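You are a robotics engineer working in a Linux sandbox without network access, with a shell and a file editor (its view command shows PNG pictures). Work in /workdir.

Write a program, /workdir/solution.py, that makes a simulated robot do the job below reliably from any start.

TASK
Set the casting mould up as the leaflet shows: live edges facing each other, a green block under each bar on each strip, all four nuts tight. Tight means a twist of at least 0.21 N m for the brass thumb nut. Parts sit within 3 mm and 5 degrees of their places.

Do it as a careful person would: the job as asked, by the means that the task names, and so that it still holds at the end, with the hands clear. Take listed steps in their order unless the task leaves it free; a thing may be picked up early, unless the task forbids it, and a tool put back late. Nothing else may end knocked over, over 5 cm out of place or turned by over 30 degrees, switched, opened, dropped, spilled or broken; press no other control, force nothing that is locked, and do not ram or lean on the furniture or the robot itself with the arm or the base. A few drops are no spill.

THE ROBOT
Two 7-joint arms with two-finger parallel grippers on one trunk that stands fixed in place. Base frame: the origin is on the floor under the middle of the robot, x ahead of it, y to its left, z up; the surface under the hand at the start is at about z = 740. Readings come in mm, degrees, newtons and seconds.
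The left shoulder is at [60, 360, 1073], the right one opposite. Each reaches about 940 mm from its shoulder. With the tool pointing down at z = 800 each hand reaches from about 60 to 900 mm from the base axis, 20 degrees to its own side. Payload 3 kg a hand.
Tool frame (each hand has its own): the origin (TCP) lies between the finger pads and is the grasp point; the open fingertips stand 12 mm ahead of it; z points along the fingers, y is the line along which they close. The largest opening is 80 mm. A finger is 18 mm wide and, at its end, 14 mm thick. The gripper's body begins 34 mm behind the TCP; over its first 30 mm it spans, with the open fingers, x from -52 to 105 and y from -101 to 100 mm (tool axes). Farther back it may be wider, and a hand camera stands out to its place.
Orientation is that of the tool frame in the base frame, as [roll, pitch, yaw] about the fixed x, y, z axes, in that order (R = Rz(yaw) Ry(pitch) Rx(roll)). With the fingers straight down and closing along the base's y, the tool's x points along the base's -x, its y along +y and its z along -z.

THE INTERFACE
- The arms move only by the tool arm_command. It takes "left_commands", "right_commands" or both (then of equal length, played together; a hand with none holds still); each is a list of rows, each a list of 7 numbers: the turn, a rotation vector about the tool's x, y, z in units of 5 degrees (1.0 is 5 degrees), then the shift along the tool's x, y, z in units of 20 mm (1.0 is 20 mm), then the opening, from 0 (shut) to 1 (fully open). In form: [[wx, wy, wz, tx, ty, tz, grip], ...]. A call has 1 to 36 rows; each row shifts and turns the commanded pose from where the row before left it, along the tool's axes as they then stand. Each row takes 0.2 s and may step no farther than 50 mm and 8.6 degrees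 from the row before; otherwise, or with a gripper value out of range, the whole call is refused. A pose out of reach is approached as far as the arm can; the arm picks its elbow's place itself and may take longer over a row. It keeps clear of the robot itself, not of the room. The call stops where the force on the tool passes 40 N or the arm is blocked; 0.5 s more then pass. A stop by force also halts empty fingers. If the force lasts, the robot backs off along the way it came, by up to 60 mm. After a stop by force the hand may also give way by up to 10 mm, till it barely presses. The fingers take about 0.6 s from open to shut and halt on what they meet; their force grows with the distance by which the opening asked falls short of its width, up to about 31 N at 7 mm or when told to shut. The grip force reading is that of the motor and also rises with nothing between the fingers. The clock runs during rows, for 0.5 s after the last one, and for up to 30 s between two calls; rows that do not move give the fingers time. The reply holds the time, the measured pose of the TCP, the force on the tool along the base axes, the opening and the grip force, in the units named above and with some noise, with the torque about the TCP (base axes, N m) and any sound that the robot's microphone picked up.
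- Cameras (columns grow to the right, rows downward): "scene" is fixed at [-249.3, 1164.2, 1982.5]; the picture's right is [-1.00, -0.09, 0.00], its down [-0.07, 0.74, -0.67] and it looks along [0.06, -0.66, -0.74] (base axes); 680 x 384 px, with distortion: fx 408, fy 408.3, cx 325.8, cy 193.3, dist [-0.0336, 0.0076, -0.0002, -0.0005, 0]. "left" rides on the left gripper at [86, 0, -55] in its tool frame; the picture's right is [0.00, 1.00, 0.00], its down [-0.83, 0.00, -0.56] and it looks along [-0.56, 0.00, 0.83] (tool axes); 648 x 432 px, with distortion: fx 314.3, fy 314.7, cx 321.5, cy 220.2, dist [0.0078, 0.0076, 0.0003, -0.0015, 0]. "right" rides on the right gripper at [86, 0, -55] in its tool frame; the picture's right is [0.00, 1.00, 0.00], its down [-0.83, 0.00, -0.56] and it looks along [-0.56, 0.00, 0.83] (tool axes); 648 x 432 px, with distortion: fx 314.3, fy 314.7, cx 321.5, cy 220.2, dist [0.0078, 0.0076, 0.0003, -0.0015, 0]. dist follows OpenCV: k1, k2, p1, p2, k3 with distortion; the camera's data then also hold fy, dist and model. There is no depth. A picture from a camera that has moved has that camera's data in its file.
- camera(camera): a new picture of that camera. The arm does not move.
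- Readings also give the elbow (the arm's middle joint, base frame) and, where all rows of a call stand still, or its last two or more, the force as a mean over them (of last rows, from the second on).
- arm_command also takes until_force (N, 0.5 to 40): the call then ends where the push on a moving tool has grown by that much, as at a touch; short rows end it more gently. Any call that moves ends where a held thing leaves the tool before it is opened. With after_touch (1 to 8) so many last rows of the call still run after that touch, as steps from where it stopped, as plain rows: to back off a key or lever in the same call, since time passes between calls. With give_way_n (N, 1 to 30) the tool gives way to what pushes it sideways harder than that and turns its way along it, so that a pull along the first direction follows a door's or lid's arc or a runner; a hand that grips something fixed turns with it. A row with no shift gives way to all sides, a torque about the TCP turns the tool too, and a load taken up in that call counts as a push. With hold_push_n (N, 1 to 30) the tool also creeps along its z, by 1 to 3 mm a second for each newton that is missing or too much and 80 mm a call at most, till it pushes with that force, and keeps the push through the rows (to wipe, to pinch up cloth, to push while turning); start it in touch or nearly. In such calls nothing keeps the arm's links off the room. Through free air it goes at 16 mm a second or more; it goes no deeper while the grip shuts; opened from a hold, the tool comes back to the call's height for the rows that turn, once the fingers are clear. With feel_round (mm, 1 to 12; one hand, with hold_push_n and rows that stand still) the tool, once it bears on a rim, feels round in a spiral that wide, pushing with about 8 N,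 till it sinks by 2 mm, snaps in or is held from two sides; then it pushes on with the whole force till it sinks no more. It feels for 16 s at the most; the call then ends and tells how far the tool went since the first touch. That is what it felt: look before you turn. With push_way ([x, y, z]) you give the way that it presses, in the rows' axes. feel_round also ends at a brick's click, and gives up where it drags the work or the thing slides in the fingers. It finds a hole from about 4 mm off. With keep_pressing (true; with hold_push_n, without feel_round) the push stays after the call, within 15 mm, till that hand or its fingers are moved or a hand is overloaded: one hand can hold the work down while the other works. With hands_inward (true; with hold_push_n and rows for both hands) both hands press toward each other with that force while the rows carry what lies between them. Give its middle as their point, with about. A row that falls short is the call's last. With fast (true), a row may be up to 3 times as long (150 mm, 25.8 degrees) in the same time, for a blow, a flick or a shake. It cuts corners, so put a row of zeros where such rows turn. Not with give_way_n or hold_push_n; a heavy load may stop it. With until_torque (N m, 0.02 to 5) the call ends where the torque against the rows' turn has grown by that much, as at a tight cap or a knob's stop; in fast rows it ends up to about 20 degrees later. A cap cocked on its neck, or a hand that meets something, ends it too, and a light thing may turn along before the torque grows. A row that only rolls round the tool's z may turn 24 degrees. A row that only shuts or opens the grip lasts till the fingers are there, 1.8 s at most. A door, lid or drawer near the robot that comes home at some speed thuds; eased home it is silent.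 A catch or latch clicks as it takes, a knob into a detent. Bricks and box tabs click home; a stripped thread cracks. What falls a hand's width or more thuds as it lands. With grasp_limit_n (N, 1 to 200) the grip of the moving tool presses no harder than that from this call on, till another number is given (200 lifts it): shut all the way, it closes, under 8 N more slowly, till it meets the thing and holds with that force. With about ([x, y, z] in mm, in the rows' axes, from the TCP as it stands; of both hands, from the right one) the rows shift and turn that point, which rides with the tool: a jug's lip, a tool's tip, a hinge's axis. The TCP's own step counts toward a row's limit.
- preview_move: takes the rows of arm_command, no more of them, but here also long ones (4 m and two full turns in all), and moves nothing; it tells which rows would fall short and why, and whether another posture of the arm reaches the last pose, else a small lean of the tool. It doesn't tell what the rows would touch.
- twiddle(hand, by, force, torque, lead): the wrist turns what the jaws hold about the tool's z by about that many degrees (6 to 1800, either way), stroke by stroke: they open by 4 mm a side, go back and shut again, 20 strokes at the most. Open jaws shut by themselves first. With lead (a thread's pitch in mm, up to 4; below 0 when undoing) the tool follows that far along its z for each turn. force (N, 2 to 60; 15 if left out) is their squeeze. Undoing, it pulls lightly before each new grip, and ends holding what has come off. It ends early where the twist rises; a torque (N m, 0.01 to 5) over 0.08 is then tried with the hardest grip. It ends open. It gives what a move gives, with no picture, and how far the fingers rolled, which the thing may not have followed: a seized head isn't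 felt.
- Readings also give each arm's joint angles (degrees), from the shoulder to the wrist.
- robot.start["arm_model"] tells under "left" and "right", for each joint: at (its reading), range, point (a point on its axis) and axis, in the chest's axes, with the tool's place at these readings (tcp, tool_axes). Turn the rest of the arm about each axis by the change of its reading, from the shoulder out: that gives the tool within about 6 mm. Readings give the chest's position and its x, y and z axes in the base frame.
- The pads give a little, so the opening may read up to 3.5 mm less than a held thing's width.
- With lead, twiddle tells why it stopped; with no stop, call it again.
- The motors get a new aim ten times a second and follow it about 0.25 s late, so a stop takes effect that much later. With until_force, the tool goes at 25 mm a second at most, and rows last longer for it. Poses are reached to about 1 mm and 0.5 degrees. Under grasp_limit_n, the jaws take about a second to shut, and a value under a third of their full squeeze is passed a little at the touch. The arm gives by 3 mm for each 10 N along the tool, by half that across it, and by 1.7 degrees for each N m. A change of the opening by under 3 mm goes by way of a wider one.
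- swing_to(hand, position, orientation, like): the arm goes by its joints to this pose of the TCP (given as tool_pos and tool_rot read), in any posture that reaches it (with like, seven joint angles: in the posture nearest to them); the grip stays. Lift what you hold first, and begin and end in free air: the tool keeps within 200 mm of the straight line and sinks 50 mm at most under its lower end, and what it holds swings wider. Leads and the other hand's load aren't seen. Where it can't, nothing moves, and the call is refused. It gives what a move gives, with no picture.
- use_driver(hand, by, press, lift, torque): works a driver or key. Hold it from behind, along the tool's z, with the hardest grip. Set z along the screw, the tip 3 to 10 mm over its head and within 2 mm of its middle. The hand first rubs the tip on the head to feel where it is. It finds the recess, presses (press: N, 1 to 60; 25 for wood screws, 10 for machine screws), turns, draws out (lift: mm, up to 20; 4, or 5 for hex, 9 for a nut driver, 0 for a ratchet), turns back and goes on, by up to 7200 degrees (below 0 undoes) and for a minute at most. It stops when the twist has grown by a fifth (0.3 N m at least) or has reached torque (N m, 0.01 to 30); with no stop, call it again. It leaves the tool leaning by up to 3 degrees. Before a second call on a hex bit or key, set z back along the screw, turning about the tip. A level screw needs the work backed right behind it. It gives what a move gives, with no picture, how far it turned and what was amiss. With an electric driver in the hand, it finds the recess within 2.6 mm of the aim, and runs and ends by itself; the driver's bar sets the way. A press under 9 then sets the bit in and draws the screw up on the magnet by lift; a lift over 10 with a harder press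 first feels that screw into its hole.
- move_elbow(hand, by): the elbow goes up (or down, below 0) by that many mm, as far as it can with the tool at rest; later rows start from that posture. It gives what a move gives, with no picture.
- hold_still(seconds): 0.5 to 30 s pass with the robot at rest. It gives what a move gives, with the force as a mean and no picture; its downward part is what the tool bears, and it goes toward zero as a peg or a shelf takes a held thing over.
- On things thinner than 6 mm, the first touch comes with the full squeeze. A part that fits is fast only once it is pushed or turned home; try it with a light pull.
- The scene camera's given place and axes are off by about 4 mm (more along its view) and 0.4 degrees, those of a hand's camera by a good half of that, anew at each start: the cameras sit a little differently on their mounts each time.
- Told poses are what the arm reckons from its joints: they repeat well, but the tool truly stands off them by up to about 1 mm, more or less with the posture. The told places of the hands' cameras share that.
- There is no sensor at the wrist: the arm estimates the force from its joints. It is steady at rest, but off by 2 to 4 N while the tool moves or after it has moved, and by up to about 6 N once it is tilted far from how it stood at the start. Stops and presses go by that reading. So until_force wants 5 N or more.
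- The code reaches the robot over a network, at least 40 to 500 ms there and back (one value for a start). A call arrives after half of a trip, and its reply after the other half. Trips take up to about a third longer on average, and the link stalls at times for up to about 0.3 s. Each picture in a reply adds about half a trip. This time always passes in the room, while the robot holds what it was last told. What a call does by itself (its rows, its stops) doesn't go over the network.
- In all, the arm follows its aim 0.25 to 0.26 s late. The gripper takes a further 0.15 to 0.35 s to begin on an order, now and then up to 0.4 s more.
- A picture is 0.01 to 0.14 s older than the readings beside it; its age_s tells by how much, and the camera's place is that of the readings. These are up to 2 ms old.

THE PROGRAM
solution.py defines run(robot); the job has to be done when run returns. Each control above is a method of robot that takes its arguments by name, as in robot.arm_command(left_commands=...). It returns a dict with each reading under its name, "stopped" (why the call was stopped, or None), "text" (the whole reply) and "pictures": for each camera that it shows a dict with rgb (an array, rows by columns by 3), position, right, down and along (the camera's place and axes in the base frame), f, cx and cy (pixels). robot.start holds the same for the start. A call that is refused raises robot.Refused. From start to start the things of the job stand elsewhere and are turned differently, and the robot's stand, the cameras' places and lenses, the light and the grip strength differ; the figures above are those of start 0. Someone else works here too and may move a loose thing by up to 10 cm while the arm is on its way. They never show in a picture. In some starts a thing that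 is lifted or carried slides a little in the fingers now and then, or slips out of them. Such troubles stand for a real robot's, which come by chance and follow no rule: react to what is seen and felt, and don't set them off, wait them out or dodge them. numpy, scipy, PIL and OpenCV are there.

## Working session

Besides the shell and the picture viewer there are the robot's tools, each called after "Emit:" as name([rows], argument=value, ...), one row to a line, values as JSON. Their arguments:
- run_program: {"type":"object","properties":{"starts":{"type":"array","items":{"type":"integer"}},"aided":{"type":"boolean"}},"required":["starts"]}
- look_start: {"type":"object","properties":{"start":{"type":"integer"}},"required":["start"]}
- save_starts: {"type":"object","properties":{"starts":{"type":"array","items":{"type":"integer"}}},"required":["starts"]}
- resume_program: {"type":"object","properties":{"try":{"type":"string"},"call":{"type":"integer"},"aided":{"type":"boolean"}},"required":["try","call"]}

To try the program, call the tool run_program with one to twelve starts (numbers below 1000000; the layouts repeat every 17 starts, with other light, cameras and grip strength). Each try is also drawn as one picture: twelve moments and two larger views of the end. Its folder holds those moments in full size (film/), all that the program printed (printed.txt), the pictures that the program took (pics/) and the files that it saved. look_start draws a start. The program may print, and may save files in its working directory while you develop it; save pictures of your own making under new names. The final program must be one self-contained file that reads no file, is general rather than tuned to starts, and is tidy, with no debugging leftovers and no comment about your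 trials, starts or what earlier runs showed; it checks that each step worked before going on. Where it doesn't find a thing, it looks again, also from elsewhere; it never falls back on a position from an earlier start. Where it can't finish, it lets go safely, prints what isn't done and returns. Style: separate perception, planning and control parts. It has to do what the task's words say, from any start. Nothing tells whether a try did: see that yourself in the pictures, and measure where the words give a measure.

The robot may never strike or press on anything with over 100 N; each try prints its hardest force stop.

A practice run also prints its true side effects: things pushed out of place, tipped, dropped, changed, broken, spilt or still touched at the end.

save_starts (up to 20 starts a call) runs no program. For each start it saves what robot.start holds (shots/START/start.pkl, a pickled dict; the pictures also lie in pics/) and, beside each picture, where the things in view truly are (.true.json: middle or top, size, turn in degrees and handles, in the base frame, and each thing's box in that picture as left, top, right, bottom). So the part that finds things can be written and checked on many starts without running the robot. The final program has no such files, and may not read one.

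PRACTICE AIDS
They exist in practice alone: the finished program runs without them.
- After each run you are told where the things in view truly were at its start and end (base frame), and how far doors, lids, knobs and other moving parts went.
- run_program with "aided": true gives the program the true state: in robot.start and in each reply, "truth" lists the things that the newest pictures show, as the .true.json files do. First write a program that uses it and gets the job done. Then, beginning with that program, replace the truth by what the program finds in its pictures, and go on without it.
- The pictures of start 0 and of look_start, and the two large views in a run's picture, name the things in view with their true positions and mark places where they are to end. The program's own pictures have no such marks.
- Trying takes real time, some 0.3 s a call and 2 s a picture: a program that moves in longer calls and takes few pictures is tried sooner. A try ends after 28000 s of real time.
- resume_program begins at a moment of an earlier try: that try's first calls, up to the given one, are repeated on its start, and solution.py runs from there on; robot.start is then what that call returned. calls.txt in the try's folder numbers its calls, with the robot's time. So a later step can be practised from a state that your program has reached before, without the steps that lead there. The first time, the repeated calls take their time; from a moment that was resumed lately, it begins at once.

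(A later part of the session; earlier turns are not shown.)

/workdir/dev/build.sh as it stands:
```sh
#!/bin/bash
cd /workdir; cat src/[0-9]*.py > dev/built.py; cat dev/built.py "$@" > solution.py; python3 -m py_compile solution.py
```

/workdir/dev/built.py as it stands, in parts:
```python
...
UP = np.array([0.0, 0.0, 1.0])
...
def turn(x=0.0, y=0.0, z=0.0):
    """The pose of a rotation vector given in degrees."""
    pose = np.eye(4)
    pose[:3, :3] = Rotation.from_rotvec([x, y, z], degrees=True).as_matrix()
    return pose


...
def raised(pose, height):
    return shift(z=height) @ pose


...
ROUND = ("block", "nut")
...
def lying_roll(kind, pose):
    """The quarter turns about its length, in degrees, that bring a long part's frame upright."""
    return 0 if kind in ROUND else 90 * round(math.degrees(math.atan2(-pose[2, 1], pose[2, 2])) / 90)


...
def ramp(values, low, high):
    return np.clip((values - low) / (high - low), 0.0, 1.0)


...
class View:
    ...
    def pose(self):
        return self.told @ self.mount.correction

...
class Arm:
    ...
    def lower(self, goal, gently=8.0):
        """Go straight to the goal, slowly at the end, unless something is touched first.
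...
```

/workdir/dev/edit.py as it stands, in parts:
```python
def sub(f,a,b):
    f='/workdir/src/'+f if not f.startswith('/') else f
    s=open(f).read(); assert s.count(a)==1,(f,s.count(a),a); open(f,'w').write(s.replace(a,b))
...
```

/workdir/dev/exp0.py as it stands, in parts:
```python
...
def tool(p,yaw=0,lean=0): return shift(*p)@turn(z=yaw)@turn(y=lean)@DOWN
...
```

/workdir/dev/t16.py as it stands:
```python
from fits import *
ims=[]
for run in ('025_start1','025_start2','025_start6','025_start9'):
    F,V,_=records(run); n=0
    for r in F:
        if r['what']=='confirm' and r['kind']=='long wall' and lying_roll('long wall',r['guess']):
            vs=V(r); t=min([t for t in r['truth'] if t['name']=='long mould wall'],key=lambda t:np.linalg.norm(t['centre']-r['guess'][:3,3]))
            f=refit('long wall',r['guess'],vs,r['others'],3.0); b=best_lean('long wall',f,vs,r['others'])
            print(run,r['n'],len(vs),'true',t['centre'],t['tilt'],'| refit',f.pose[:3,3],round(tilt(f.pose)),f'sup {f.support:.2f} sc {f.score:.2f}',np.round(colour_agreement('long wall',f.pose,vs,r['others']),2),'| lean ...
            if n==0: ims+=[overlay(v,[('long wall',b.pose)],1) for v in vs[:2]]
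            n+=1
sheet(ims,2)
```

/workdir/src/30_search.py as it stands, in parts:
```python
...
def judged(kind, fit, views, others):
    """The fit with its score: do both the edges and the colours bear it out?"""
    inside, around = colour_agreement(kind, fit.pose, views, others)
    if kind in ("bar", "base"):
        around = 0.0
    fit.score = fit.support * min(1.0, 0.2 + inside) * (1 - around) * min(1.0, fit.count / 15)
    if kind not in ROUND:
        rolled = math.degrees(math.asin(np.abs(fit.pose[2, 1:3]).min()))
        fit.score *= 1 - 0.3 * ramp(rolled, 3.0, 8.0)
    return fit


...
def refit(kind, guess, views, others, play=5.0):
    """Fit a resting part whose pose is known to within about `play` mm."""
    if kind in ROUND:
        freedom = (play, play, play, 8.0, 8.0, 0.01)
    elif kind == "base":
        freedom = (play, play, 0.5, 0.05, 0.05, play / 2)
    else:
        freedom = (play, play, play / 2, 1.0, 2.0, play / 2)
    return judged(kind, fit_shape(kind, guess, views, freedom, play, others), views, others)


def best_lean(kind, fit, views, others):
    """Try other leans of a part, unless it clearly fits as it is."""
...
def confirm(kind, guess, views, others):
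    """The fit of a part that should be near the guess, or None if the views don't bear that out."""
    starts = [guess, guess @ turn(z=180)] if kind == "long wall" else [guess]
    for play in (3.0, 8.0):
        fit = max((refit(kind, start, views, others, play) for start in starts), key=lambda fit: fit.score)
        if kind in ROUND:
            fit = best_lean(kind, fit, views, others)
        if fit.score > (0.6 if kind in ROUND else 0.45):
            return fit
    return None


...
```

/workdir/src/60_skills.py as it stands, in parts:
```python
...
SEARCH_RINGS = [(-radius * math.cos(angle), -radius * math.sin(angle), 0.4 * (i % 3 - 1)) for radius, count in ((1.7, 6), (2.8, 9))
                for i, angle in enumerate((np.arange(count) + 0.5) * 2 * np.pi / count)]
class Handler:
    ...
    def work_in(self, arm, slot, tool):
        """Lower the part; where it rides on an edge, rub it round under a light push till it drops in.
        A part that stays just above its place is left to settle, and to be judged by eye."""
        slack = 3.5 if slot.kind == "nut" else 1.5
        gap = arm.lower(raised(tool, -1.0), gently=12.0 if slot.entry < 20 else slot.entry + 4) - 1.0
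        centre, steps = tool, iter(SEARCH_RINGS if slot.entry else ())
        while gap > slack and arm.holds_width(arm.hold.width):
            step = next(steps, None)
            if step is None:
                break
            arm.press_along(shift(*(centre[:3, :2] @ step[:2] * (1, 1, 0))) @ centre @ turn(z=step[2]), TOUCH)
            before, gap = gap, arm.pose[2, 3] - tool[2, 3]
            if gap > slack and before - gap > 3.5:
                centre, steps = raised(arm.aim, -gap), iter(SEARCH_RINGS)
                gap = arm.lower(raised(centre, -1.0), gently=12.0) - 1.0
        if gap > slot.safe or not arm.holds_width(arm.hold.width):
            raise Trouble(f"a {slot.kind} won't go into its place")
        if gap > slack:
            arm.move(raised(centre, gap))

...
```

View /tmp/m0.png

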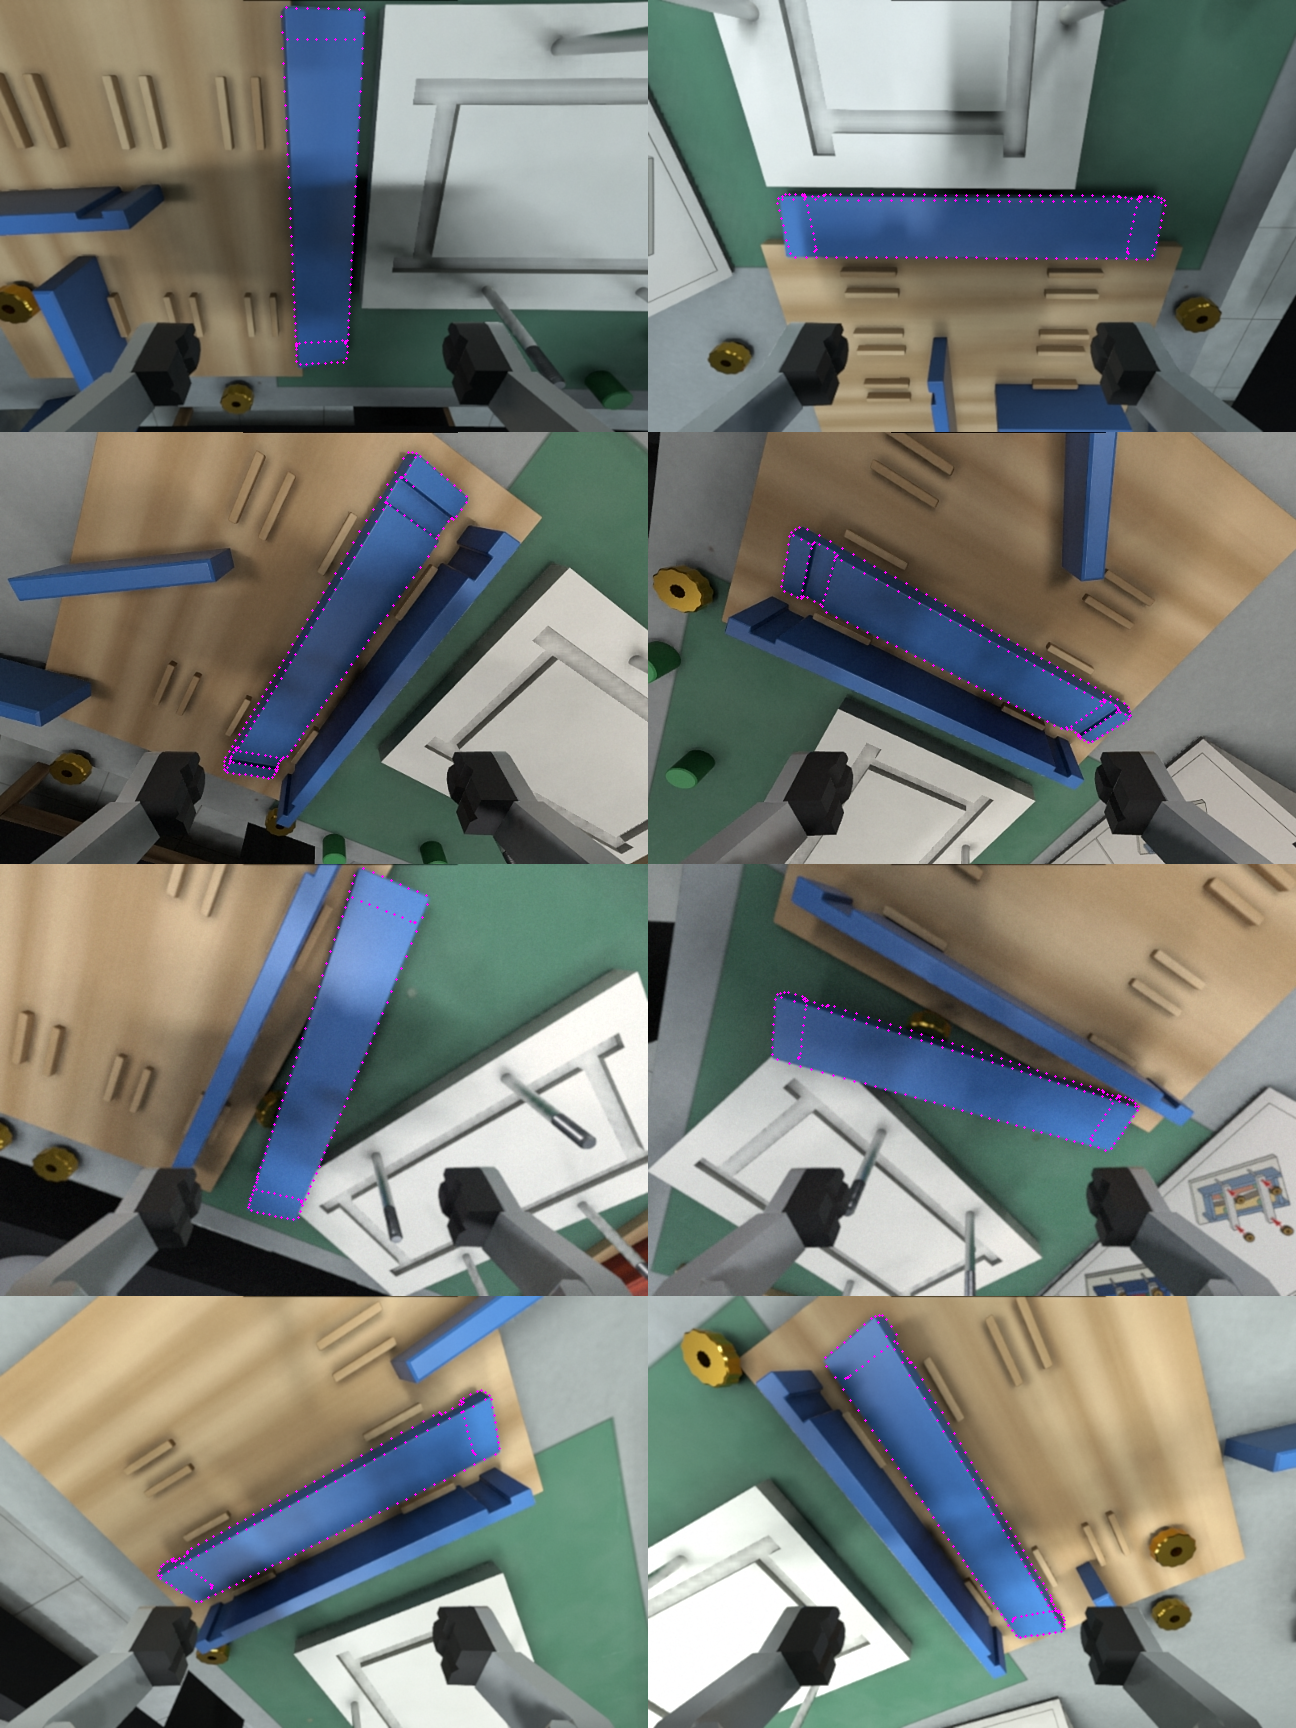

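```bash
cd /workdir && cat dev/edit.py && python3 - <<'E'
import sys; sys.path.insert(0,'dev')
from edit import *
sub('src/30_search.py',"""    if kind not in ROUND:
        rolled = math.degrees(math.asin(np.abs(fit.pose[2, 1:3]).min()))
        fit.score *= 1 - 0.3 * ramp(rolled, 3.0, 8.0)
""","""    if kind not in ROUND:
        rolled = math.degrees(math.asin(np.abs(fit.pose[2, 1:3]).min()))
        fit.score *= 1 - (0.05 if lying_roll(kind, fit.pose) else 0.3) * ramp(rolled, 3.0, 8.0)
""")
sub('src/30_search.py',"freedom = (play, play, play / 2, 1.0, 2.0, play / 2)","freedom = (play, play, play, 6.0, 2.0, 2.0) if lying_roll(kind, guess) else (play, play, play / 2, 1.0, 2.0, play / 2)")
sub('src/30_search.py',"""    starts = [guess, guess @ turn(z=180)] if kind == "long wall" else [guess]
""","""    starts = [guess, guess @ turn(z=180)] if kind == "long wall" else [guess]
""")
sub('src/30_search.py',"""        if kind in ROUND:
            fit = best_lean(kind, fit, views, others)
        if fit.score >""","""        if kind in ROUND or lying_roll(kind, guess):
            fit = best_lean(kind, fit, views, others)
        if fit.score >""")
sub('src/60_skills.py',"""        gap = arm.lower(raised(tool, -1.0), gently=12.0 if slot.entry < 20 else slot.entry + 4) - 1.0
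        centre, steps = tool, iter(SEARCH_RINGS if slot.entry else ())
""","""        free = arm.torque
        gap = arm.lower(raised(tool, -1.0), gently=12.0 if slot.entry < 20 else slot.entry + 4) - 1.0
        riding_end = math.copysign(1.0, np.cross(UP, arm.torque - free) @ tool[:3, 0])
        lengthwise = [(-2.8 * riding_end, 0.0, 0.0)] if slot.kind == "long wall" else []
        centre, steps = tool, iter(lengthwise + SEARCH_RINGS if slot.entry else ())
""")
E
dev/build.sh dev/log.py; cd dev; python3 t16.py | cut -c1-200
```

```text
def sub(f,a,b):
    f='/workdir/src/'+f if not f.startswith('/') else f
    s=open(f).read(); assert s.count(a)==1,(f,s.count(a),a); open(f,'w').write(s.replace(a,b))
def between(f,a,b,new):
    """replace from the start of a up to the start of b (b=None: to the end)"""
    f='/workdir/src/'+f if not f.startswith('/') else f
    s=open(f).read(); assert s.count(a)==1,(f,s.count(a),a); i=s.index(a); j=len(s) if b is None else s.index(b,i+1)
    open(f,'w').write(s[:i]+new+s[j:])
025_start1 108 2 true [501.0, 149.0, 751.0] 75 | refit [501.22 149.06 748.45] 82 sup 0.49 sc 0.34 [0.99 0.01] | lean [500.81 149.19 749.21] 94 sup 0.43 sc 0.40
025_start2 110 2 true [609.0, 236.0, 760.0] 75 | refit [609.46 234.76 758.73] 74 sup 0.87 sc 0.61 [0.97 0.  ] | lean [609.46 234.76 758.73] 74 sup 0.87 sc 0.61
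025_start2 118 2 true [609.0, 236.0, 760.0] 75 | refit [609.34 235.48 759.  ] 74 sup 0.83 sc 0.58 [0.95 0.  ] | lean [609.34 235.48 759.  ] 74 sup 0.83 sc 0.58
025_start2 126 2 true [609.0, 236.0, 760.0] 75 | refit [609.73 235.46 759.44] 74 sup 0.83 sc 0.58 [0.96 0.  ] | lean [609.73 235.46 759.44] 74 sup 0.83 sc 0.58
025_start2 134 2 true [609.0, 236.0, 760.0] 75 | refit [609.79 235.42 759.49] 74 sup 0.75 sc 0.53 [0.96 0.  ] | lean [609.79 235.43 759.49] 74 sup 0.76 sc 0.53
025_start2 142 2 true [609.0, 236.0, 760.0] 75 | refit [609.8  235.44 759.48] 74 sup 0.75 sc 0.53 [0.96 0.  ] | lean [609.8  235.44 759.48] 74 sup 0.75 sc 0.53
025_start2 150 2 true [609.0, 236.0, 760.0] 75 | refit [609.73 235.51 759.34] 74 sup 0.74 sc 0.52 [0.96 0.  ] | lean [609.73 235.52 759.35] 74 sup 0.75 sc 0.53
025_start6 82 2 true [449.0, 237.0, 761.0] 91 | refit [449.08 236.46 759.72] 91 sup 0.62 sc 0.62 [0.99 0.  ] | lean [449.08 236.46 759.72] 91 sup 0.62 sc 0.62
025_start6 90 2 true [449.0, 237.0, 761.0] 91 | refit [449.47 236.31 759.27] 91 sup 0.63 sc 0.63 [0.99 0.  ] | lean [449.47 236.31 759.27] 91 sup 0.63 sc 0.63
025_start6 98 2 true [449.0, 237.0, 761.0] 91 | refit [449.57 236.14 758.71] 91 sup 0.55 sc 0.55 [0.99 0.  ] | lean [449.09 236.52 759.59] 91 sup 0.62 sc 0.62
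025_start6 106 2 true [449.0, 237.0, 761.0] 91 | refit [449.84 236.24 759.  ] 91 sup 0.55 sc 0.55 [0.99 0.  ] | lean [449.83 236.31 759.16] 91 sup 0.59 sc 0.59
025_start6 114 2 true [449.0, 237.0, 761.0] 91 | refit [449.73 236.22 759.46] 91 sup 0.61 sc 0.61 [0.99 0.  ] | lean [449.73 236.22 759.46] 91 sup 0.61 sc 0.61
025_start6 122 2 true [449.0, 237.0, 761.0] 91 | refit [449.81 236.21 759.3 ] 91 sup 0.62 sc 0.61 [0.99 0.  ] | lean [449.81 236.21 759.3 ] 91 sup 0.62 sc 0.61
025_start9 82 2 true [552.0, 436.0, 760.0] 106 | refit [552.35 434.79 759.16] 106 sup 0.68 sc 0.48 [0.97 0.  ] | lean [552.38 434.79 759.16] 106 sup 0.69 sc 0.48
025_start9 90 2 true [552.0, 436.0, 760.0] 106 | refit [552.34 434.86 759.15] 106 sup 0.67 sc 0.47 [0.97 0.  ] | lean [552.34 434.86 759.17] 106 sup 0.69 sc 0.48
025_start9 98 2 true [552.0, 436.0, 760.0] 106 | refit [552.44 434.9  759.34] 106 sup 0.63 sc 0.44 [0.97 0.  ] | lean [552.43 434.89 759.33] 106 sup 0.64 sc 0.45Traceback (most recent call last):
  File "<stdin>", line 3, in <module>
  File "/workdir/dev/edit.py", line 3, in sub
    s=open(f).read(); assert s.count(a)==1,(f,s.count(a),a); open(f,'w').write(s.replace(a,b))
      ~~~~^^^
FileNotFoundError: [Errno 2] No such file or directory: '/workdir/src/src/30_search.py'
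```

```bash
cd /workdir && python3 - <<'E'
import sys; sys.path.insert(0,'dev')
from edit import *
sub('30_search.py',"""        fit.score *= 1 - 0.3 * ramp(rolled, 3.0, 8.0)
""","""        fit.score *= 1 - (0.05 if lying_roll(kind, fit.pose) else 0.3) * ramp(rolled, 3.0, 8.0)
""")
sub('30_search.py',"""    else:
        freedom = (play, play, play / 2, 1.0, 2.0, play / 2)""","""    elif lying_roll(kind, guess):
        freedom = (play, play, play, 6.0, play / 2, play / 2)
    else:
        freedom = (play, play, play / 2, 1.0, 2.0, play / 2)""")
sub('30_search.py',"""        if kind in ROUND:
            fit = best_lean(kind, fit, views, others)
        if fit.score >""","""        if kind in ROUND or lying_roll(kind, guess):
            fit = best_lean(kind, fit, views, others)
        if fit.score >""")
sub('60_skills.py',"""        gap = arm.lower(raised(tool, -1.0), gently=12.0 if slot.entry < 20 else slot.entry + 4) - 1.0
        centre, steps = tool, iter(SEARCH_RINGS if slot.entry else ())
""","""        free = arm.torque
        gap = arm.lower(raised(tool, -1.0), gently=12.0 if slot.entry < 20 else slot.entry + 4) - 1.0
        riding_end = math.copysign(1.0, np.cross(UP, arm.torque - free) @ tool[:3, 0])
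        lengthwise = [(-2.8 * riding_end, 0.0, 0.0)] if slot.kind == "long wall" else []
        centre, steps = tool, iter(lengthwise + SEARCH_RINGS if slot.entry else ())
""")
E
dev/build.sh dev/log.py; cd dev; python3 t16.py | cut -c1-200 | sed -n '1p;2p;8p;14p;16p'
```

```text
025_start1 108 2 true [501.0, 149.0, 751.0] 75 | refit [501.09 148.92 748.77] 77 sup 0.57 sc 0.54 [0.99 0.  ] | lean [501.02 148.9  748.79] 76 sup 0.59 sc 0.56
025_start2 110 2 true [609.0, 236.0, 760.0] 75 | refit [609.45 234.77 758.73] 74 sup 0.87 sc 0.83 [0.97 0.  ] | lean [609.45 234.77 758.73] 74 sup 0.87 sc 0.83
025_start6 82 2 true [449.0, 237.0, 761.0] 91 | refit [449.08 236.46 759.73] 91 sup 0.60 sc 0.60 [0.99 0.  ] | lean [449.08 236.48 759.74] 91 sup 0.62 sc 0.62
025_start9 82 2 true [552.0, 436.0, 760.0] 106 | refit [552.37 434.79 759.16] 106 sup 0.69 sc 0.66 [0.97 0.  ] | lean [552.37 434.79 759.16] 106 sup 0.69 sc 0.66
025_start9 98 2 true [552.0, 436.0, 760.0] 106 | refit [552.44 434.9  759.34] 106 sup 0.63 sc 0.60 [0.97 0.  ] | lean [552.44 434.9  759.34] 106 sup 0.63 sc 0.60
```

Emit:
run_program(starts=[0,6,10,13], aided=true)

```text
start 0: the program ran to its end; ended at 1077 s after 624 calls; force stops 0; side effects: none; picture: runs/026_start0/film.png
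truly, at the start (base frame, mm): mould base middle [631.0, 51.0, 787.0], turned -89.0 degrees; long mould wall middle [428.0, 251.0, 761.0], turned 101.0 degrees; short mould wall middle [571.0, 342.0, 770.0], turned -5.0 degrees; red live-edge strip middle [639.0, -169.0, 761.0], turned 180.0 degrees; hold-down bar middle [639.0, -307.0, 755.0], turned 180.0 degrees; long mould wall middle [600.0, 305.0, 770.0], turned 0.0 degrees; short mould wall middle [695.0, 464.0, 761.0], turned 3.0 degrees; yellow live-edge strip middle [639.0, -238.0, 761.0], turned 180.0 degrees; hold-down bar middle [639.0, -365.0, 755.0], turned 180.0 degrees; pressure block middle [487.0, -106.0, 751.0], turned 8.0 degrees; pressure block middle [485.0, -64.0, 751.0], turned 29.0 degrees; pressure block middle [500.0, -257.0, 760.0], turned 48.0 degrees; pressure block middle [417.0, -231.0, 751.0], turned 74.0 degrees; brass thumb nut middle [542.0, 524.0, 747.0], turned -42.0 degrees; brass thumb nut middle [522.0, 448.0, 756.0], turned -133.0 degrees; brass thumb nut middle [421.0, 510.0, 747.0], turned 124.0 degrees
truly, at the end (base frame, mm): mould base middle [628.0, 51.0, 787.0], turned -89.0 degrees; long mould wall middle [572.0, 51.0, 773.0], turned 91.0 degrees; short mould wall middle [627.0, 157.0, 773.0], turned 1.0 degrees; red live-edge strip middle [598.0, 51.0, 770.0], turned 91.0 degrees; hold-down bar middle [627.0, 106.0, 810.0], turned -179.0 degrees; long mould wall middle [684.0, 52.0, 773.0], turned -89.0 degrees; short mould wall middle [629.0, -54.0, 773.0], turned 1.0 degrees; yellow live-edge strip middle [658.0, 51.0, 770.0], turned -90.0 degrees; hold-down bar middle [629.0, -3.0, 810.0], turned -179.0 degrees; pressure block middle [659.0, 107.0,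 793.0], turned 99.0 degrees; pressure block middle [594.0, 105.0, 793.0], turned 119.0 degrees; pressure block middle [597.0, -4.0, 793.0], turned -18.0 degrees; pressure block middle [663.0, -2.0, 793.0], turned 53.0 degrees; brass thumb nut middle [704.0, 107.0, 823.0], turned -65.0 degrees; brass thumb nut middle [552.0, -5.0, 823.0], turned 105.0 degrees; brass thumb nut middle [550.0, 105.0, 823.0], turned 15.0 degrees
z 831.8 w 26.4 F [-0.6 -5.   0.7] Tz 0.27 
[610|1053]   roll 30 tw 55/59 z 831.7 w 26.4 F [ 0.5 -1.4 -1.9] Tz 0.46 
[611|1055]   roll 30 tw 25/31 z 831.7 w 27.9 F [ 0.2 -1.6 -1.3] Tz 0.02 
[612|1056]   roll 30 tw -5/4 z 831.8 w 28.2 F [ 0.9 -1.6 -1.7] Tz 0.31 
[613|1058]   roll 30 tw -35/-22 z 831.9 w 26.4 F [ 4.8 -1.8  0.6] Tz 0.77 
[614|1059]   roll 30 tw -65/-49 z 832.0 w 28.2 F [-0.3 -1.2  0.7] Tz 0.43 
[622|1068]  confirm block NONE [596.2  -4.1 792.8] h136.1 t0.2
[622|1068]  confirm block NONE [663.   -3.1 791.9] h0.8 t1.8
The mould is set up and all four nuts are tight.
[624|1077] END

start 6: the program ran to its end; ended at 1293 s after 807 calls; force stops 1, the hardest at 40 N; side effects: none; picture: runs/026_start6/film.png
truly, at the start (base frame, mm): mould base middle [436.0, 73.0, 787.0], turned 158.0 degrees; long mould wall middle [450.0, 295.0, 770.0], turned 180.0 degrees; short mould wall middle [536.0, 532.0, 767.0], turned -86.0 degrees; red live-edge strip middle [477.0, -137.0, 761.0], turned -5.0 degrees; hold-down bar middle [490.0, -267.0, 755.0], turned -180.0 degrees; long mould wall middle [450.0, 355.0, 770.0], turned 0.0 degrees; yellow live-edge strip middle [514.0, -219.0, 761.0], turned -2.0 degrees; hold-down bar middle [506.0, -312.0, 755.0], turned -5.0 degrees; pressure block middle [315.0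, -206.0, 760.0], turned -37.0 degrees; pressure block middle [281.0, -265.0, 751.0], turned 94.0 degrees; pressure block middle [369.0, -264.0, 760.0], turned 142.0 degrees; pressure block middle [335.0, -160.0, 760.0], turned -72.0 degrees; brass thumb nut middle [624.0, 459.0, 747.0], turned 124.0 degrees; brass thumb nut middle [406.0, 256.0, 751.0], turned -85.0 degrees; wall parts board middle [450.0, 385.0, 748.0], turned -90.0 degrees; pink polishing cloth middle [697.0, -252.0, 765.0], its own corners [[726.0, -351.0, 747.0], [639.0, -310.0, 747.0], [641.0, -159.0, 751.0], [721.0, -192.0, 745.0]], 30% lying open
truly, at the end (base frame, mm): mould base middle [436.0, 73.0, 787.0], turned 158.0 degrees; long mould wall middle [415.0, 21.0, 773.0], turned 158.0 degrees; short mould wall middle [534.0, 33.0, 773.0], turned -112.0 degrees; red live-edge strip middle [425.0, 45.0, 770.0], turned 158.0 degrees; hold-down bar middle [385.0, 92.0, 810.0], turned -112.0 degrees; long mould wall middle [457.0, 125.0, 773.0], turned -22.0 degrees; short mould wall middle [338.0, 112.0, 773.0], turned 68.0 degrees; yellow live-edge strip middle [447.0, 100.0, 770.0], turned -22.0 degrees; hold-down bar middle [486.0, 52.0, 810.0], turned 68.0 degrees; pressure block middle [397.0, 124.0, 793.0], turned -157.0 degrees; brass thumb nut middle [413.0, 165.0, 823.0], turned -28.0 degrees; brass thumb nut middle [356.0, 22.0, 823.0], turned -168.0 degrees; brass thumb nut middle [458.0, -19.0, 823.0], turned 36.0 degrees; brass thumb nut middle [273.0, 439.0, 747.0], turned -159.0 degrees; wall parts board middle [450.0, 386.0, 748.0], turned -90.0 degrees; orange t-shirt middle [653.0, 633.0, 771.0], its own corners (two of the hem, then the upper outer ends) [[621.0, 623.0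, 747.0], [649.0, 617.0, 741.0], [715.0, 549.0, 741.0], [629.0, 732.0, 742.0]], the middle of its top edge [700.0, 660.0, 742.0], 21% lying open
-0.3 -0.1 -0.4] t0
[775|1197]   lower gap 0.2 xy [-0.7 -0.7] F [-0.6  0.   0. ] T [ 0.9  1.1 -0.8] stopped in row 9 (
[776|1198]   close w 26.7 F [-0.5 -0.4  0.4] Tz -0.08
[795|1272] plan nut [274.  438.6 747.8] h45.0 t2.4 left c29 hold[-2.7  0.  12.6] p15 tw[-132.7   -0.6   15. ] -> STAGE [ 384.  -160.   756.5]
[801|1285] PREVIEW left hand would fall short: row 2 (row 2: the arm would meet the robot's body; short by 38.0 mm and 9.0 degrees; another posture of the arm reaches the last pose)
the left arm has no way to its goal
Not done, still to be placed or tightened: nut, nut
[807|1293] END

start 10: the program ran to its end; ended at 411 s after 246 calls; force stops 0; side effects: none; picture: runs/026_start10/film.png
truly, at the start (base frame, mm): mould base middle [484.0, 194.0, 787.0], turned -92.0 degrees; long mould wall middle [273.0, 428.0, 761.0], turned -89.0 degrees; short mould wall middle [572.0, 567.0, 770.0], turned 120.0 degrees; red live-edge strip middle [490.0, -28.0, 761.0], turned -180.0 degrees; hold-down bar middle [490.0, -167.0, 755.0], turned -180.0 degrees; long mould wall middle [450.0, 455.0, 770.0], turned 0.0 degrees; short mould wall middle [391.0, 661.0, 761.0], turned -97.0 degrees; yellow live-edge strip middle [490.0, -98.0, 761.0], turned -180.0 degrees; hold-down bar middle [490.0, -225.0, 755.0], turned -180.0 degrees; pressure block middle [352.0, 76.0, 751.0], turned -180.0 degrees; brass thumb nut middle [452.0, 573.0, 756.0], turned 146.0 degrees; brass thumb nut middle [302.0, 229.0, 747.0], turned -108.0 degrees; brass thumb nut middle [669.0, 541.0, 747.0], turned -74.0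 degrees; brass thumb nut middle [442.0, 731.0, 747.0], turned 91.0 degrees; pink polishing cloth middle [697.0, -152.0, 765.0], its own corners [[726.0, -251.0, 747.0], [639.0, -210.0, 747.0], [641.0, -59.0, 751.0], [721.0, -92.0, 745.0]], 30% lying open; laundry basket middle [740.0, -155.0, 790.0], turned -90.0 degrees
truly, at the end (base frame, mm): mould base middle [484.0, 194.0, 787.0], turned -92.0 degrees; long mould wall middle [273.0, 428.0, 761.0], turned -89.0 degrees; short mould wall middle [572.0, 567.0, 770.0], turned 120.0 degrees; red live-edge strip middle [404.0, -97.0, 761.0], turned 45.0 degrees; hold-down bar middle [490.0, -167.0, 755.0], turned -180.0 degrees; long mould wall middle [450.0, 455.0, 770.0], turned 0.0 degrees; short mould wall middle [391.0, 661.0, 761.0], turned -97.0 degrees; yellow live-edge strip middle [514.0, 193.0, 770.0], turned -93.0 degrees; hold-down bar middle [490.0, -225.0, 755.0], turned -180.0 degrees; pressure block middle [352.0, 76.0, 751.0], turned -180.0 degrees; brass thumb nut middle [452.0, 573.0, 756.0], turned 146.0 degrees; brass thumb nut middle [302.0, 229.0, 747.0], turned -108.0 degrees; brass thumb nut middle [669.0, 541.0, 747.0], turned -74.0 degrees; brass thumb nut middle [442.0, 731.0, 747.0], turned 91.0 degrees; wall parts board middle [450.0, 485.0, 748.0], turned -90.0 degrees
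22.6  10.4   9.2]
[233|386]  held red strip s0.31 n31 d(tool)[-0.3  0.2  0.4] rot[-0.3 -0.5 -0.3] in tool [-22.3   0.1  10.8] ERR[-0.1  0.1  0.8] t0
[235|388]  held red strip s0.18 n24 d(tool)[-0.3 -0.2  0.1] rot[-0.1 -0.2 -0.1] in tool [-22.6  -0.2  10.9] ERR[-0.7  0.   0.7] t1
a red strip is not in the fingers as it should be
[240|403]   lower gap 2.6 xy [-0.3 -0.5] F [-0.7  0.8  0.2] T [-0.4 -2.3  2.4] stopped in row 8 (
Not done, still to be placed or tightened: red strip, long wall, long wall, short wall, short wall, block, block, block, block, bar, bar, nut, nut, nut, nut
[246|411] END

start 13: the program ran to its end; ended at 1222 s after 685 calls; force stops 0; side effects: none; picture: runs/026_start13/film.png
truly, at the start (base frame, mm): mould base middle [494.0, 39.0, 787.0], turned -83.0 degrees; long mould wall middle [500.0, 245.0, 770.0], turned -180.0 degrees; short mould wall middle [536.0, 487.0, 766.0], turned -128.0 degrees; red live-edge strip middle [542.0, -181.0, 761.0], turned 180.0 degrees; hold-down bar middle [542.0, -320.0, 755.0], turned 180.0 degrees; long mould wall middle [367.0, 448.0, 770.0], turned 103.0 degrees; short mould wall middle [788.0, 418.0, 761.0], turned -116.0 degrees; yellow live-edge strip middle [542.0, -251.0, 761.0], turned 180.0 degrees; hold-down bar middle [542.0, -378.0, 755.0], turned 180.0 degrees; pressure block middle [327.0, -167.0, 752.0], turned 94.0 degrees; pressure block middle [332.0, -30.0, 751.0], turned -147.0 degrees; pressure block middle [327.0, -211.0, 751.0], turned 98.0 degrees; brass thumb nut middle [448.0, 542.0, 747.0], turned -83.0 degrees; brass thumb nut middle [454.0, 317.0, 757.0], turned -35.0 degrees; brass thumb nut middle [661.0, 221.0, 750.0], turned 90.0 degrees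; brass thumb nut middle [730.0, 313.0, 747.0], turned -35.0 degrees
truly, at the end (base frame, mm): mould base middle [491.0, 40.0, 787.0], turned -83.0 degrees; long mould wall middle [547.0, 47.0, 773.0], turned -83.0 degrees; short mould wall middle [505.0, -65.0, 773.0], turned -173.0 degrees; red live-edge strip middle [462.0, 35.0, 770.0], turned 97.0 degrees; hold-down bar middle [498.0, -14.0, 810.0], turned -172.0 degrees; long mould wall middle [436.0, 33.0, 773.0], turned 97.0 degrees; short mould wall middle [478.0, 146.0, 773.0], turned 7.0 degrees; yellow live-edge strip middle [522.0, 43.0, 770.0], turned -83.0 degrees; hold-down bar middle [484.0, 95.0, 810.0], turned -172.0 degrees; pressure block middle [519.0, 100.0, 793.0], turned -28.0 degrees; pressure block middle [533.0, -10.0, 793.0], turned 83.0 degrees; brass thumb nut middle [408.0, 85.0, 823.0], turned 115.0 degrees; brass thumb nut middle [561.0, 104.0, 823.0], turned 161.0 degrees; brass thumb nut middle [575.0, -5.0, 823.0], turned 53.0 degrees; brass thumb nut middle [422.0, -24.0, 823.0], turned -166.0 degrees; wall parts board middle [501.0, 331.0, 748.0], turned -91.0 degrees
30 tw 54/41 z 832.0 w 26.2 F [ 4.   1.6 -1.8] Tz 0.47 
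[673|1200]   roll 30 tw 24/13 z 831.7 w 28.1 F [ 0.7 -0.6  2.2] Tz 0.23 
[674|1202]   roll 30 tw -6/-15 z 831.6 w 26.2 F [ 0.5 -1.9  0.6] Tz -0.19 
[675|1203]   roll 30 tw -36/-42 z 831.6 w 28.1 F [-1.3  0.2 -1.3] Tz -0.01 
[683|1211]  confirm yellow strip NONE [521.7  43.6 769.7] h-82.8 t1.7
[683|1211]  confirm block NONE [533.   -9.9 792.1] h52.2 t1.8
[683|1211]  confirm block NONE [451.6  90.1 793.9] h0.1 t174.1
[683|1211]  confirm block NONE [465.8 -19.2 792.7] h7.1 t1.9
The mould is set up and all four nuts are tight.
[685|1222] END
```

View /workdir/runs/026_start0/film.png

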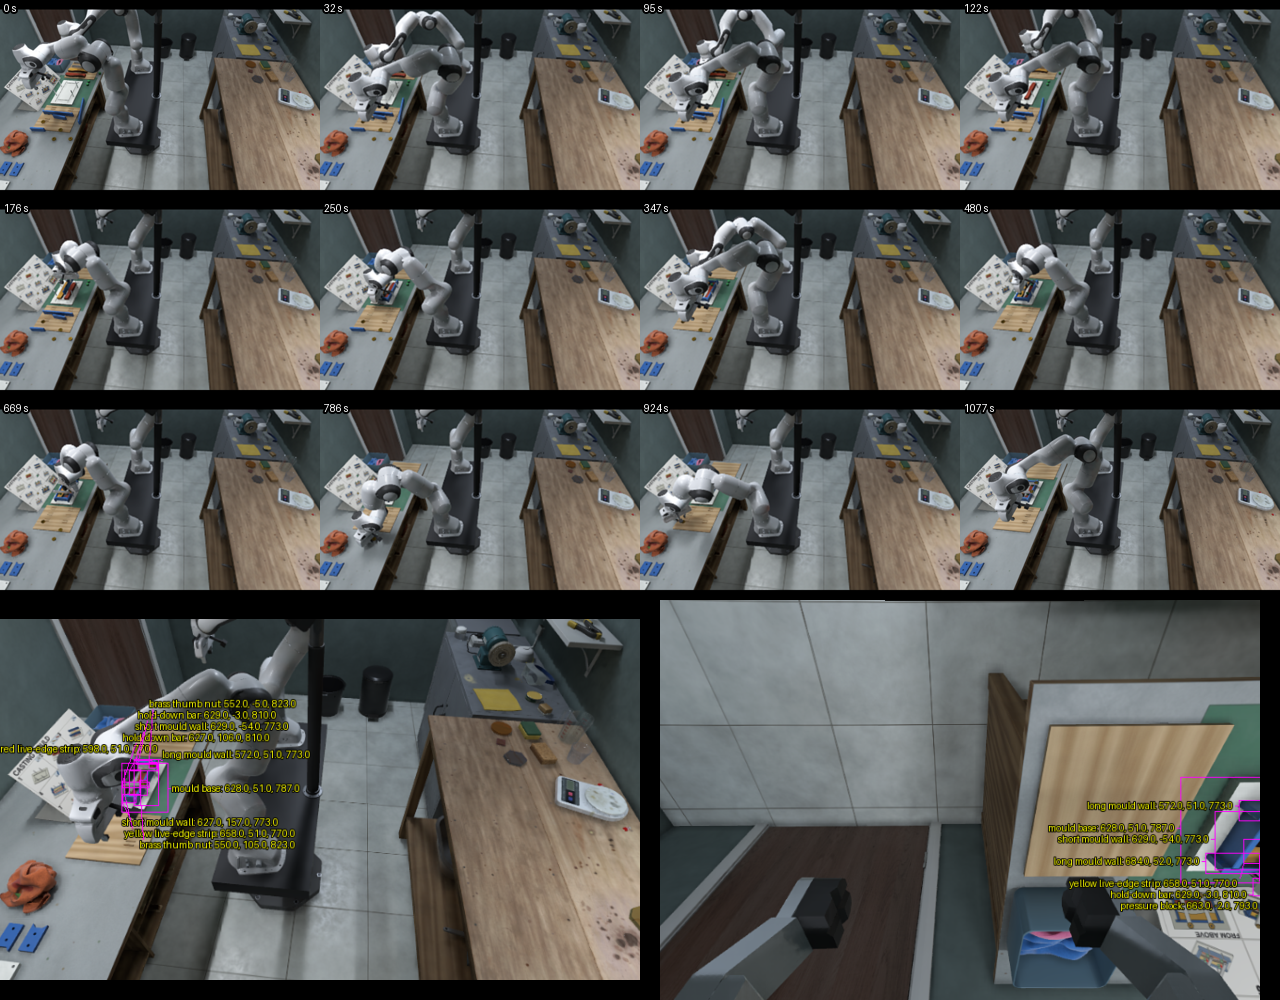

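```bash
cd /workdir; cut -c1-200 runs/026_start10/printed.txt | grep -v '^ *$' | head -70
```

```text
[37|38] cal right True [483.3 194.4 758. ] h-92.3 t0.1 [ 0.6  0.2 -0.1  0.1  0.1  0.2]
[48|54] cal left True [483.6 194.9 757.8] h-92.2 t0.1 [ 1.3 -1.4  1.2  0.1  0.1  0.1]
[48|54] missing {}
[48|54] plan red strip [489.7 -28.5 761. ] h-179.9 t0.0 right c11 hold[-22.    0.2  14. ] p0 tw[98.9  0.   0. ] -> slot [453.5 196.  769.8]
[56|94]  confirm red strip NONE [489.7 -28.5 761. ] h-179.9 t0.0
a red strip is not where it was
[67|106]  search red strip ['[461.5 -38.9 760.7] h178.7 t0.3 r0 s0.87 ERR[-0.5  0.1 -0.3] t0']
[67|106] missing {}
[67|106] plan yellow strip [490.6 -98.  761. ] h-180.0 t0.0 left c15 hold[-8.   3.2  5. ] p0 tw[-88.5   0.    0. ] -> slot [513.4 193.2 769.5]
[75|136]  confirm yellow strip [490.2 -97.4 760.3] h-180.0 t0.2 s0.68 d[ 0.4 -0.6 -0.7  0.  -0.2  0. ] ERR[ 0.2  0.6 -0.7] t0
[75|136] plan yellow strip [490.2 -97.4 761. ] h-180.0 t0.0 left c15 hold[-8.   3.2  5. ] p0 tw[-88.5   0.    0. ] -> slot [513.4 193.2 769.5]
[78|143]   lower gap -0.2 xy [0.2 0.1] F [-0.8 -0.3 -0.5] T [ 0.7  0.  -0.4] 
[79|145]   close w 31.0 F [-0.4 -0.5 -0.7] Tz -0.04
[79|145]   take left [-8.2  3.2  5. ] planned [-8.   3.2  5. ] J [  16.8   48.2   31.   103.5  -37.8   39.1 -110.2]
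[83|150]  held yellow strip s0.61 n20 d(tool)[0.  0.1 0.1] rot[ 0.1 -0.   0.1] in tool [-8.1 -3.1  5.1] ERR[0.7 0.4 0.4] t0
[83|150]  base [484.  193.4 757.6] h-92.4 t0.0 d [ 0.9  0.8  0.  -0.1]  ERR[-0.  -0.6 -0.4] t0
[85|152]  held yellow strip s0.58 n19 d(tool)[ 0.1 -0.1 -0. ] rot[0.1 0.2 0. ] in tool [-8.1 -3.3  5.1] ERR[0.7 0.4 0.5] t0
[85|152]  base [483.7 194.2 758.1] h-92.2 t0.0 d [-0.7 -0.3  0.5  0.1]  ERR[-0.3  0.2  0.1] t0
[87|155]   lower gap 1.1 xy [-0.5  0.4] F [ 0.6 -0.1  0.1] T [ 0.7  0.5 -1.6] 
[89|158] plan red strip [461.5 -38.9 761. ] h178.7 t0.0 right c11 hold[-22.    0.2  10.5] p0 tw[96.6  0.   0. ] -> slot [453.5 195.4 770.1]
[97|172]  confirm red strip [461.7 -39.1 760.7] h178.8 t0.4 s0.86 d[-0.2  0.2 -0.3 -0.3 -0.1  0. ] ERR[-0.3 -0.1 -0.3] t0
[97|172] plan red strip [461.7 -39.1 761. ] h178.8 t0.0 right c11 hold[-22.    0.2  10.5] p0 tw[96.7  0.   0. ] -> slot [453.5 195.4 770.1]
[100|177]   lower gap -0.0 xy [ 0.6 -0.1] F [-1.4 -0.2 -0.1] T [-0.6 -1.8  0.1] 
[101|179]   close w 36.6 F [-0.5 -0.5  0.4] Tz 0.02
[101|179]   take right [-22.5   0.2  10.4] planned [-22.    0.2  10.5] J [   7.    33.8   26.4  127.3  -34.9   25.9 -117.3]
[105|184]  held red strip s0.27 n33 d(tool)[-0.1  0.2  0.5] rot[-0.2  0.  -0. ] in tool [-22.6  -0.   10.8] ERR[-0.4  0.2  0.7] t0
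a red strip is not in the fingers as it should be
[110|198]   lower gap 2.7 xy [0.1 0.1] F [-1.5 -0.5  2.7] T [ 0.6 -1.3  0.3] stopped in row 8 (
[112|200] plan red strip [404.1 -95.9 761. ] h45.1 t0.0 right c9 hold[-22.    0.2  10.5] p0 tw[-37.1   0.    0. ] -> slot [453.5 195.4 770.1]
[118|206]  confirm red strip [403.9 -96.6 760.4] h45.1 t1.5 s0.63 d[-0.6 -0.3 -0.6 -1.5  0.   0. ] ERR[-0.1  0.4 -0.6] t0
[118|206] plan red strip [403.9 -96.6 761. ] h45.1 t0.0 right c9 hold[-22.    0.2  10.5] p0 tw[-37.   0.  -0.] -> slot [453.5 195.4 770.1]
[121|212]   lower gap -0.2 xy [ 0.8 -0.3] F [ 0.6 -0.2  0.2] T [ 0.2 -1.2 -0.8] 
[122|214]   close w 36.6 F [-0.4 -0.5 -0.1] Tz -0.08
[122|214]   take right [-21.7   0.2  10.4] planned [-22.    0.2  10.5] J [ 25.8  19.5   7.8 151.3 -15.4   9.8   3.3]
[126|217]  held red strip s0.32 n30 d(tool)[-0.4  0.   0.3] rot[-0.5 -0.5 -0.3] in tool [-22.2  -0.1  10.7] ERR[ 0.2 -0.1  0.2] t0
[128|219]  held red strip s0.28 n26 d(tool)[-0.4  0.3  0. ] rot[-0.1  0.2 -0. ] in tool [-22.6   0.2  10.7] ERR[-0.3 -0.2  0.1] t1
a red strip is not in the fingers as it should be
[133|234]   lower gap 2.5 xy [-0.3  0.1] F [-0.6  0.7 -0.2] T [-0.6 -1.1 -0.1] stopped in row 9 (
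[135|237] plan red strip [403.8 -96.  761. ] h44.7 t0.0 right c9 hold[-22.    0.2  10.5] p0 tw[-37.4   0.   -0. ] -> slot [453.  195.5 770.1]
[141|243]  confirm red strip [403.9 -96.2 760.3] h45.0 t1.5 s0.61 d[-0.2 -0.2 -0.7 -1.5  0.1  0.3] ERR[-0.1 -0.2 -0.7] t0
[141|243] plan red strip [403.9 -96.2 761. ] h45.0 t0.0 right c9 hold[-22.    0.2  10.5] p0 tw[-37.1   0.   -0. ] -> slot [453.  195.5 770.1]
[144|248]   lower gap -0.3 xy [ 0.3 -0. ] F [-0.3  0.3  0.3] T [ 1.  -1.9  0. ] 
[145|250]   close w 36.6 F [0.  1.3 0.4] Tz 0.07
[145|250]   take right [-21.8   0.2  10.1] planned [-22.    0.2  10.5] J [ 24.   19.7   9.2 151.1 -17.4  10.    4.5]
[149|254]  held red strip s0.27 n31 d(tool)[-0.3  0.3  0.5] rot[-0.4 -0.2 -0. ] in tool [-22.1  -0.1  10.5] ERR[-0.5  0.7  0.8] t0
a red strip is not in the fingers as it should be
[154|268]   lower gap 3.0 xy [0.5 0. ] F [-1.5 -1.1  2. ] T [ 0.6 -2.2  0.2] stopped in row 8 (
[156|270] plan red strip [404.4 -95.9 761. ] h45.3 t0.0 right c9 hold[-22.    0.2  10.5] p0 tw[-36.8   0.   -0. ] -> slot [453.  195.5 770.1]
[162|276]  confirm red strip [403.7 -96.4 760. ] h45.3 t1.5 s0.62 d[-0.8  0.2 -1.  -1.5 -0.2 -0. ] ERR[-0.3 -0.4 -1. ] t0
[162|276] plan red strip [403.7 -96.4 761. ] h45.3 t0.0 right c9 hold[-22.    0.2  10.5] p0 tw[-36.8   0.   -0. ] -> slot [453.  195.5 770.1]
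[165|282]   lower gap -0.2 xy [-0.2 -0. ] F [-1.3  0.1  0.2] T [-1.1 -3.7 -0.5] 
[166|283]   close w 36.6 F [-0.5  0.7  0.5] Tz -0.04
[166|283]   take right [-22.1   0.2  10.4] planned [-22.    0.2  10.5] J [ 22.7  19.7  10.2 151.2 -19.3  10.1   6.2]
[170|287]  held red strip s0.25 n30 d(tool)[-0.4 -0.   0.3] rot[-0.4 -0.4 -0.2] in tool [-22.5  -0.2  10.7] ERR[-0.6  0.3  1. ] t0
a red strip is not in the fingers as it should be
[175|301]   lower gap 3.2 xy [-0.2  0.6] F [-0.3  0.6  1.1] T [-2.6 -1.2  2.1] stopped in row 9 (
[177|303] plan red strip [403.9 -95.4 761. ] h44.9 t0.0 right c9 hold[-22.    0.2  10.5] p0 tw[-37.3   0.   -0. ] -> slot [453.  195.5 770.1]
[183|309]  confirm red strip [404.  -95.4 760.3] h44.8 t1.6 s0.60 d[ 0.  -0.1 -0.7 -1.6  0.1 -0.1] ERR[-0.  -0.4 -0.7] t0
[183|309] plan red strip [404.  -95.4 761. ] h44.8 t0.0 right c9 hold[-22.    0.2  10.5] p0 tw[-37.4   0.   -0. ] -> slot [453.  195.5 770.1]
[186|315]   lower gap 0.2 xy [-0.4 -0.1] F [-1.1  0.4  0.1] T [-0.6 -0.9  0. ] 
[187|316]   close w 36.6 F [-0.2 -0.3  1.7] Tz 0.01
[187|316]   take right [-22.4   0.2  10.7] planned [-22.    0.2  10.5] J [ 21.8  19.7  11.  151.  -20.   10.6   7.4]
[191|320]  held red strip s0.26 n30 d(tool)[-0.7 -0.7  0.4] rot[-0.6 -0.3 -1. ] in tool [-23.2  -0.8  10.9] ERR[-0.7 -0.2  0.1] t0
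a red strip is not in the fingers as it should be
[196|334]   lower gap 3.0 xy [-0.3 -0. ] F [-1.2 -0.6  0. ] T [ 0.4 -1.4 -0.2] stopped in row 8 (
[198|336] plan red strip [403.7 -96.  761. ] h45.0 t0.0 right c9 hold[-22.    0.2  10.5] p0 tw[-37.2   0.    0. ] -> slot [453.  195.5 770.1]
[204|342]  confirm red strip [404.1 -96.3 760.5] h44.3 t1.8 s0.61 d[ 0.  -0.5 -0.5 -1.7  0.1 -0.7] ERR[ 0.1 -0.3 -0.5] t0
[204|342] plan red strip [404.1 -96.3 761. ] h44.3 t0.0 right c9 hold[-22.    0.2  10.5] p0 tw[-37.8   0.    0. ] -> slot [453.  195.5 770.1]
[207|348]   lower gap -0.1 xy [-0.1 -0.1] F [-1.1 -0.4 -0.1] T [ 0.4 -0.7  0.8] 
[208|349]   close w 36.6 F [-1.1  1.1  0.5] Tz 0.09
```

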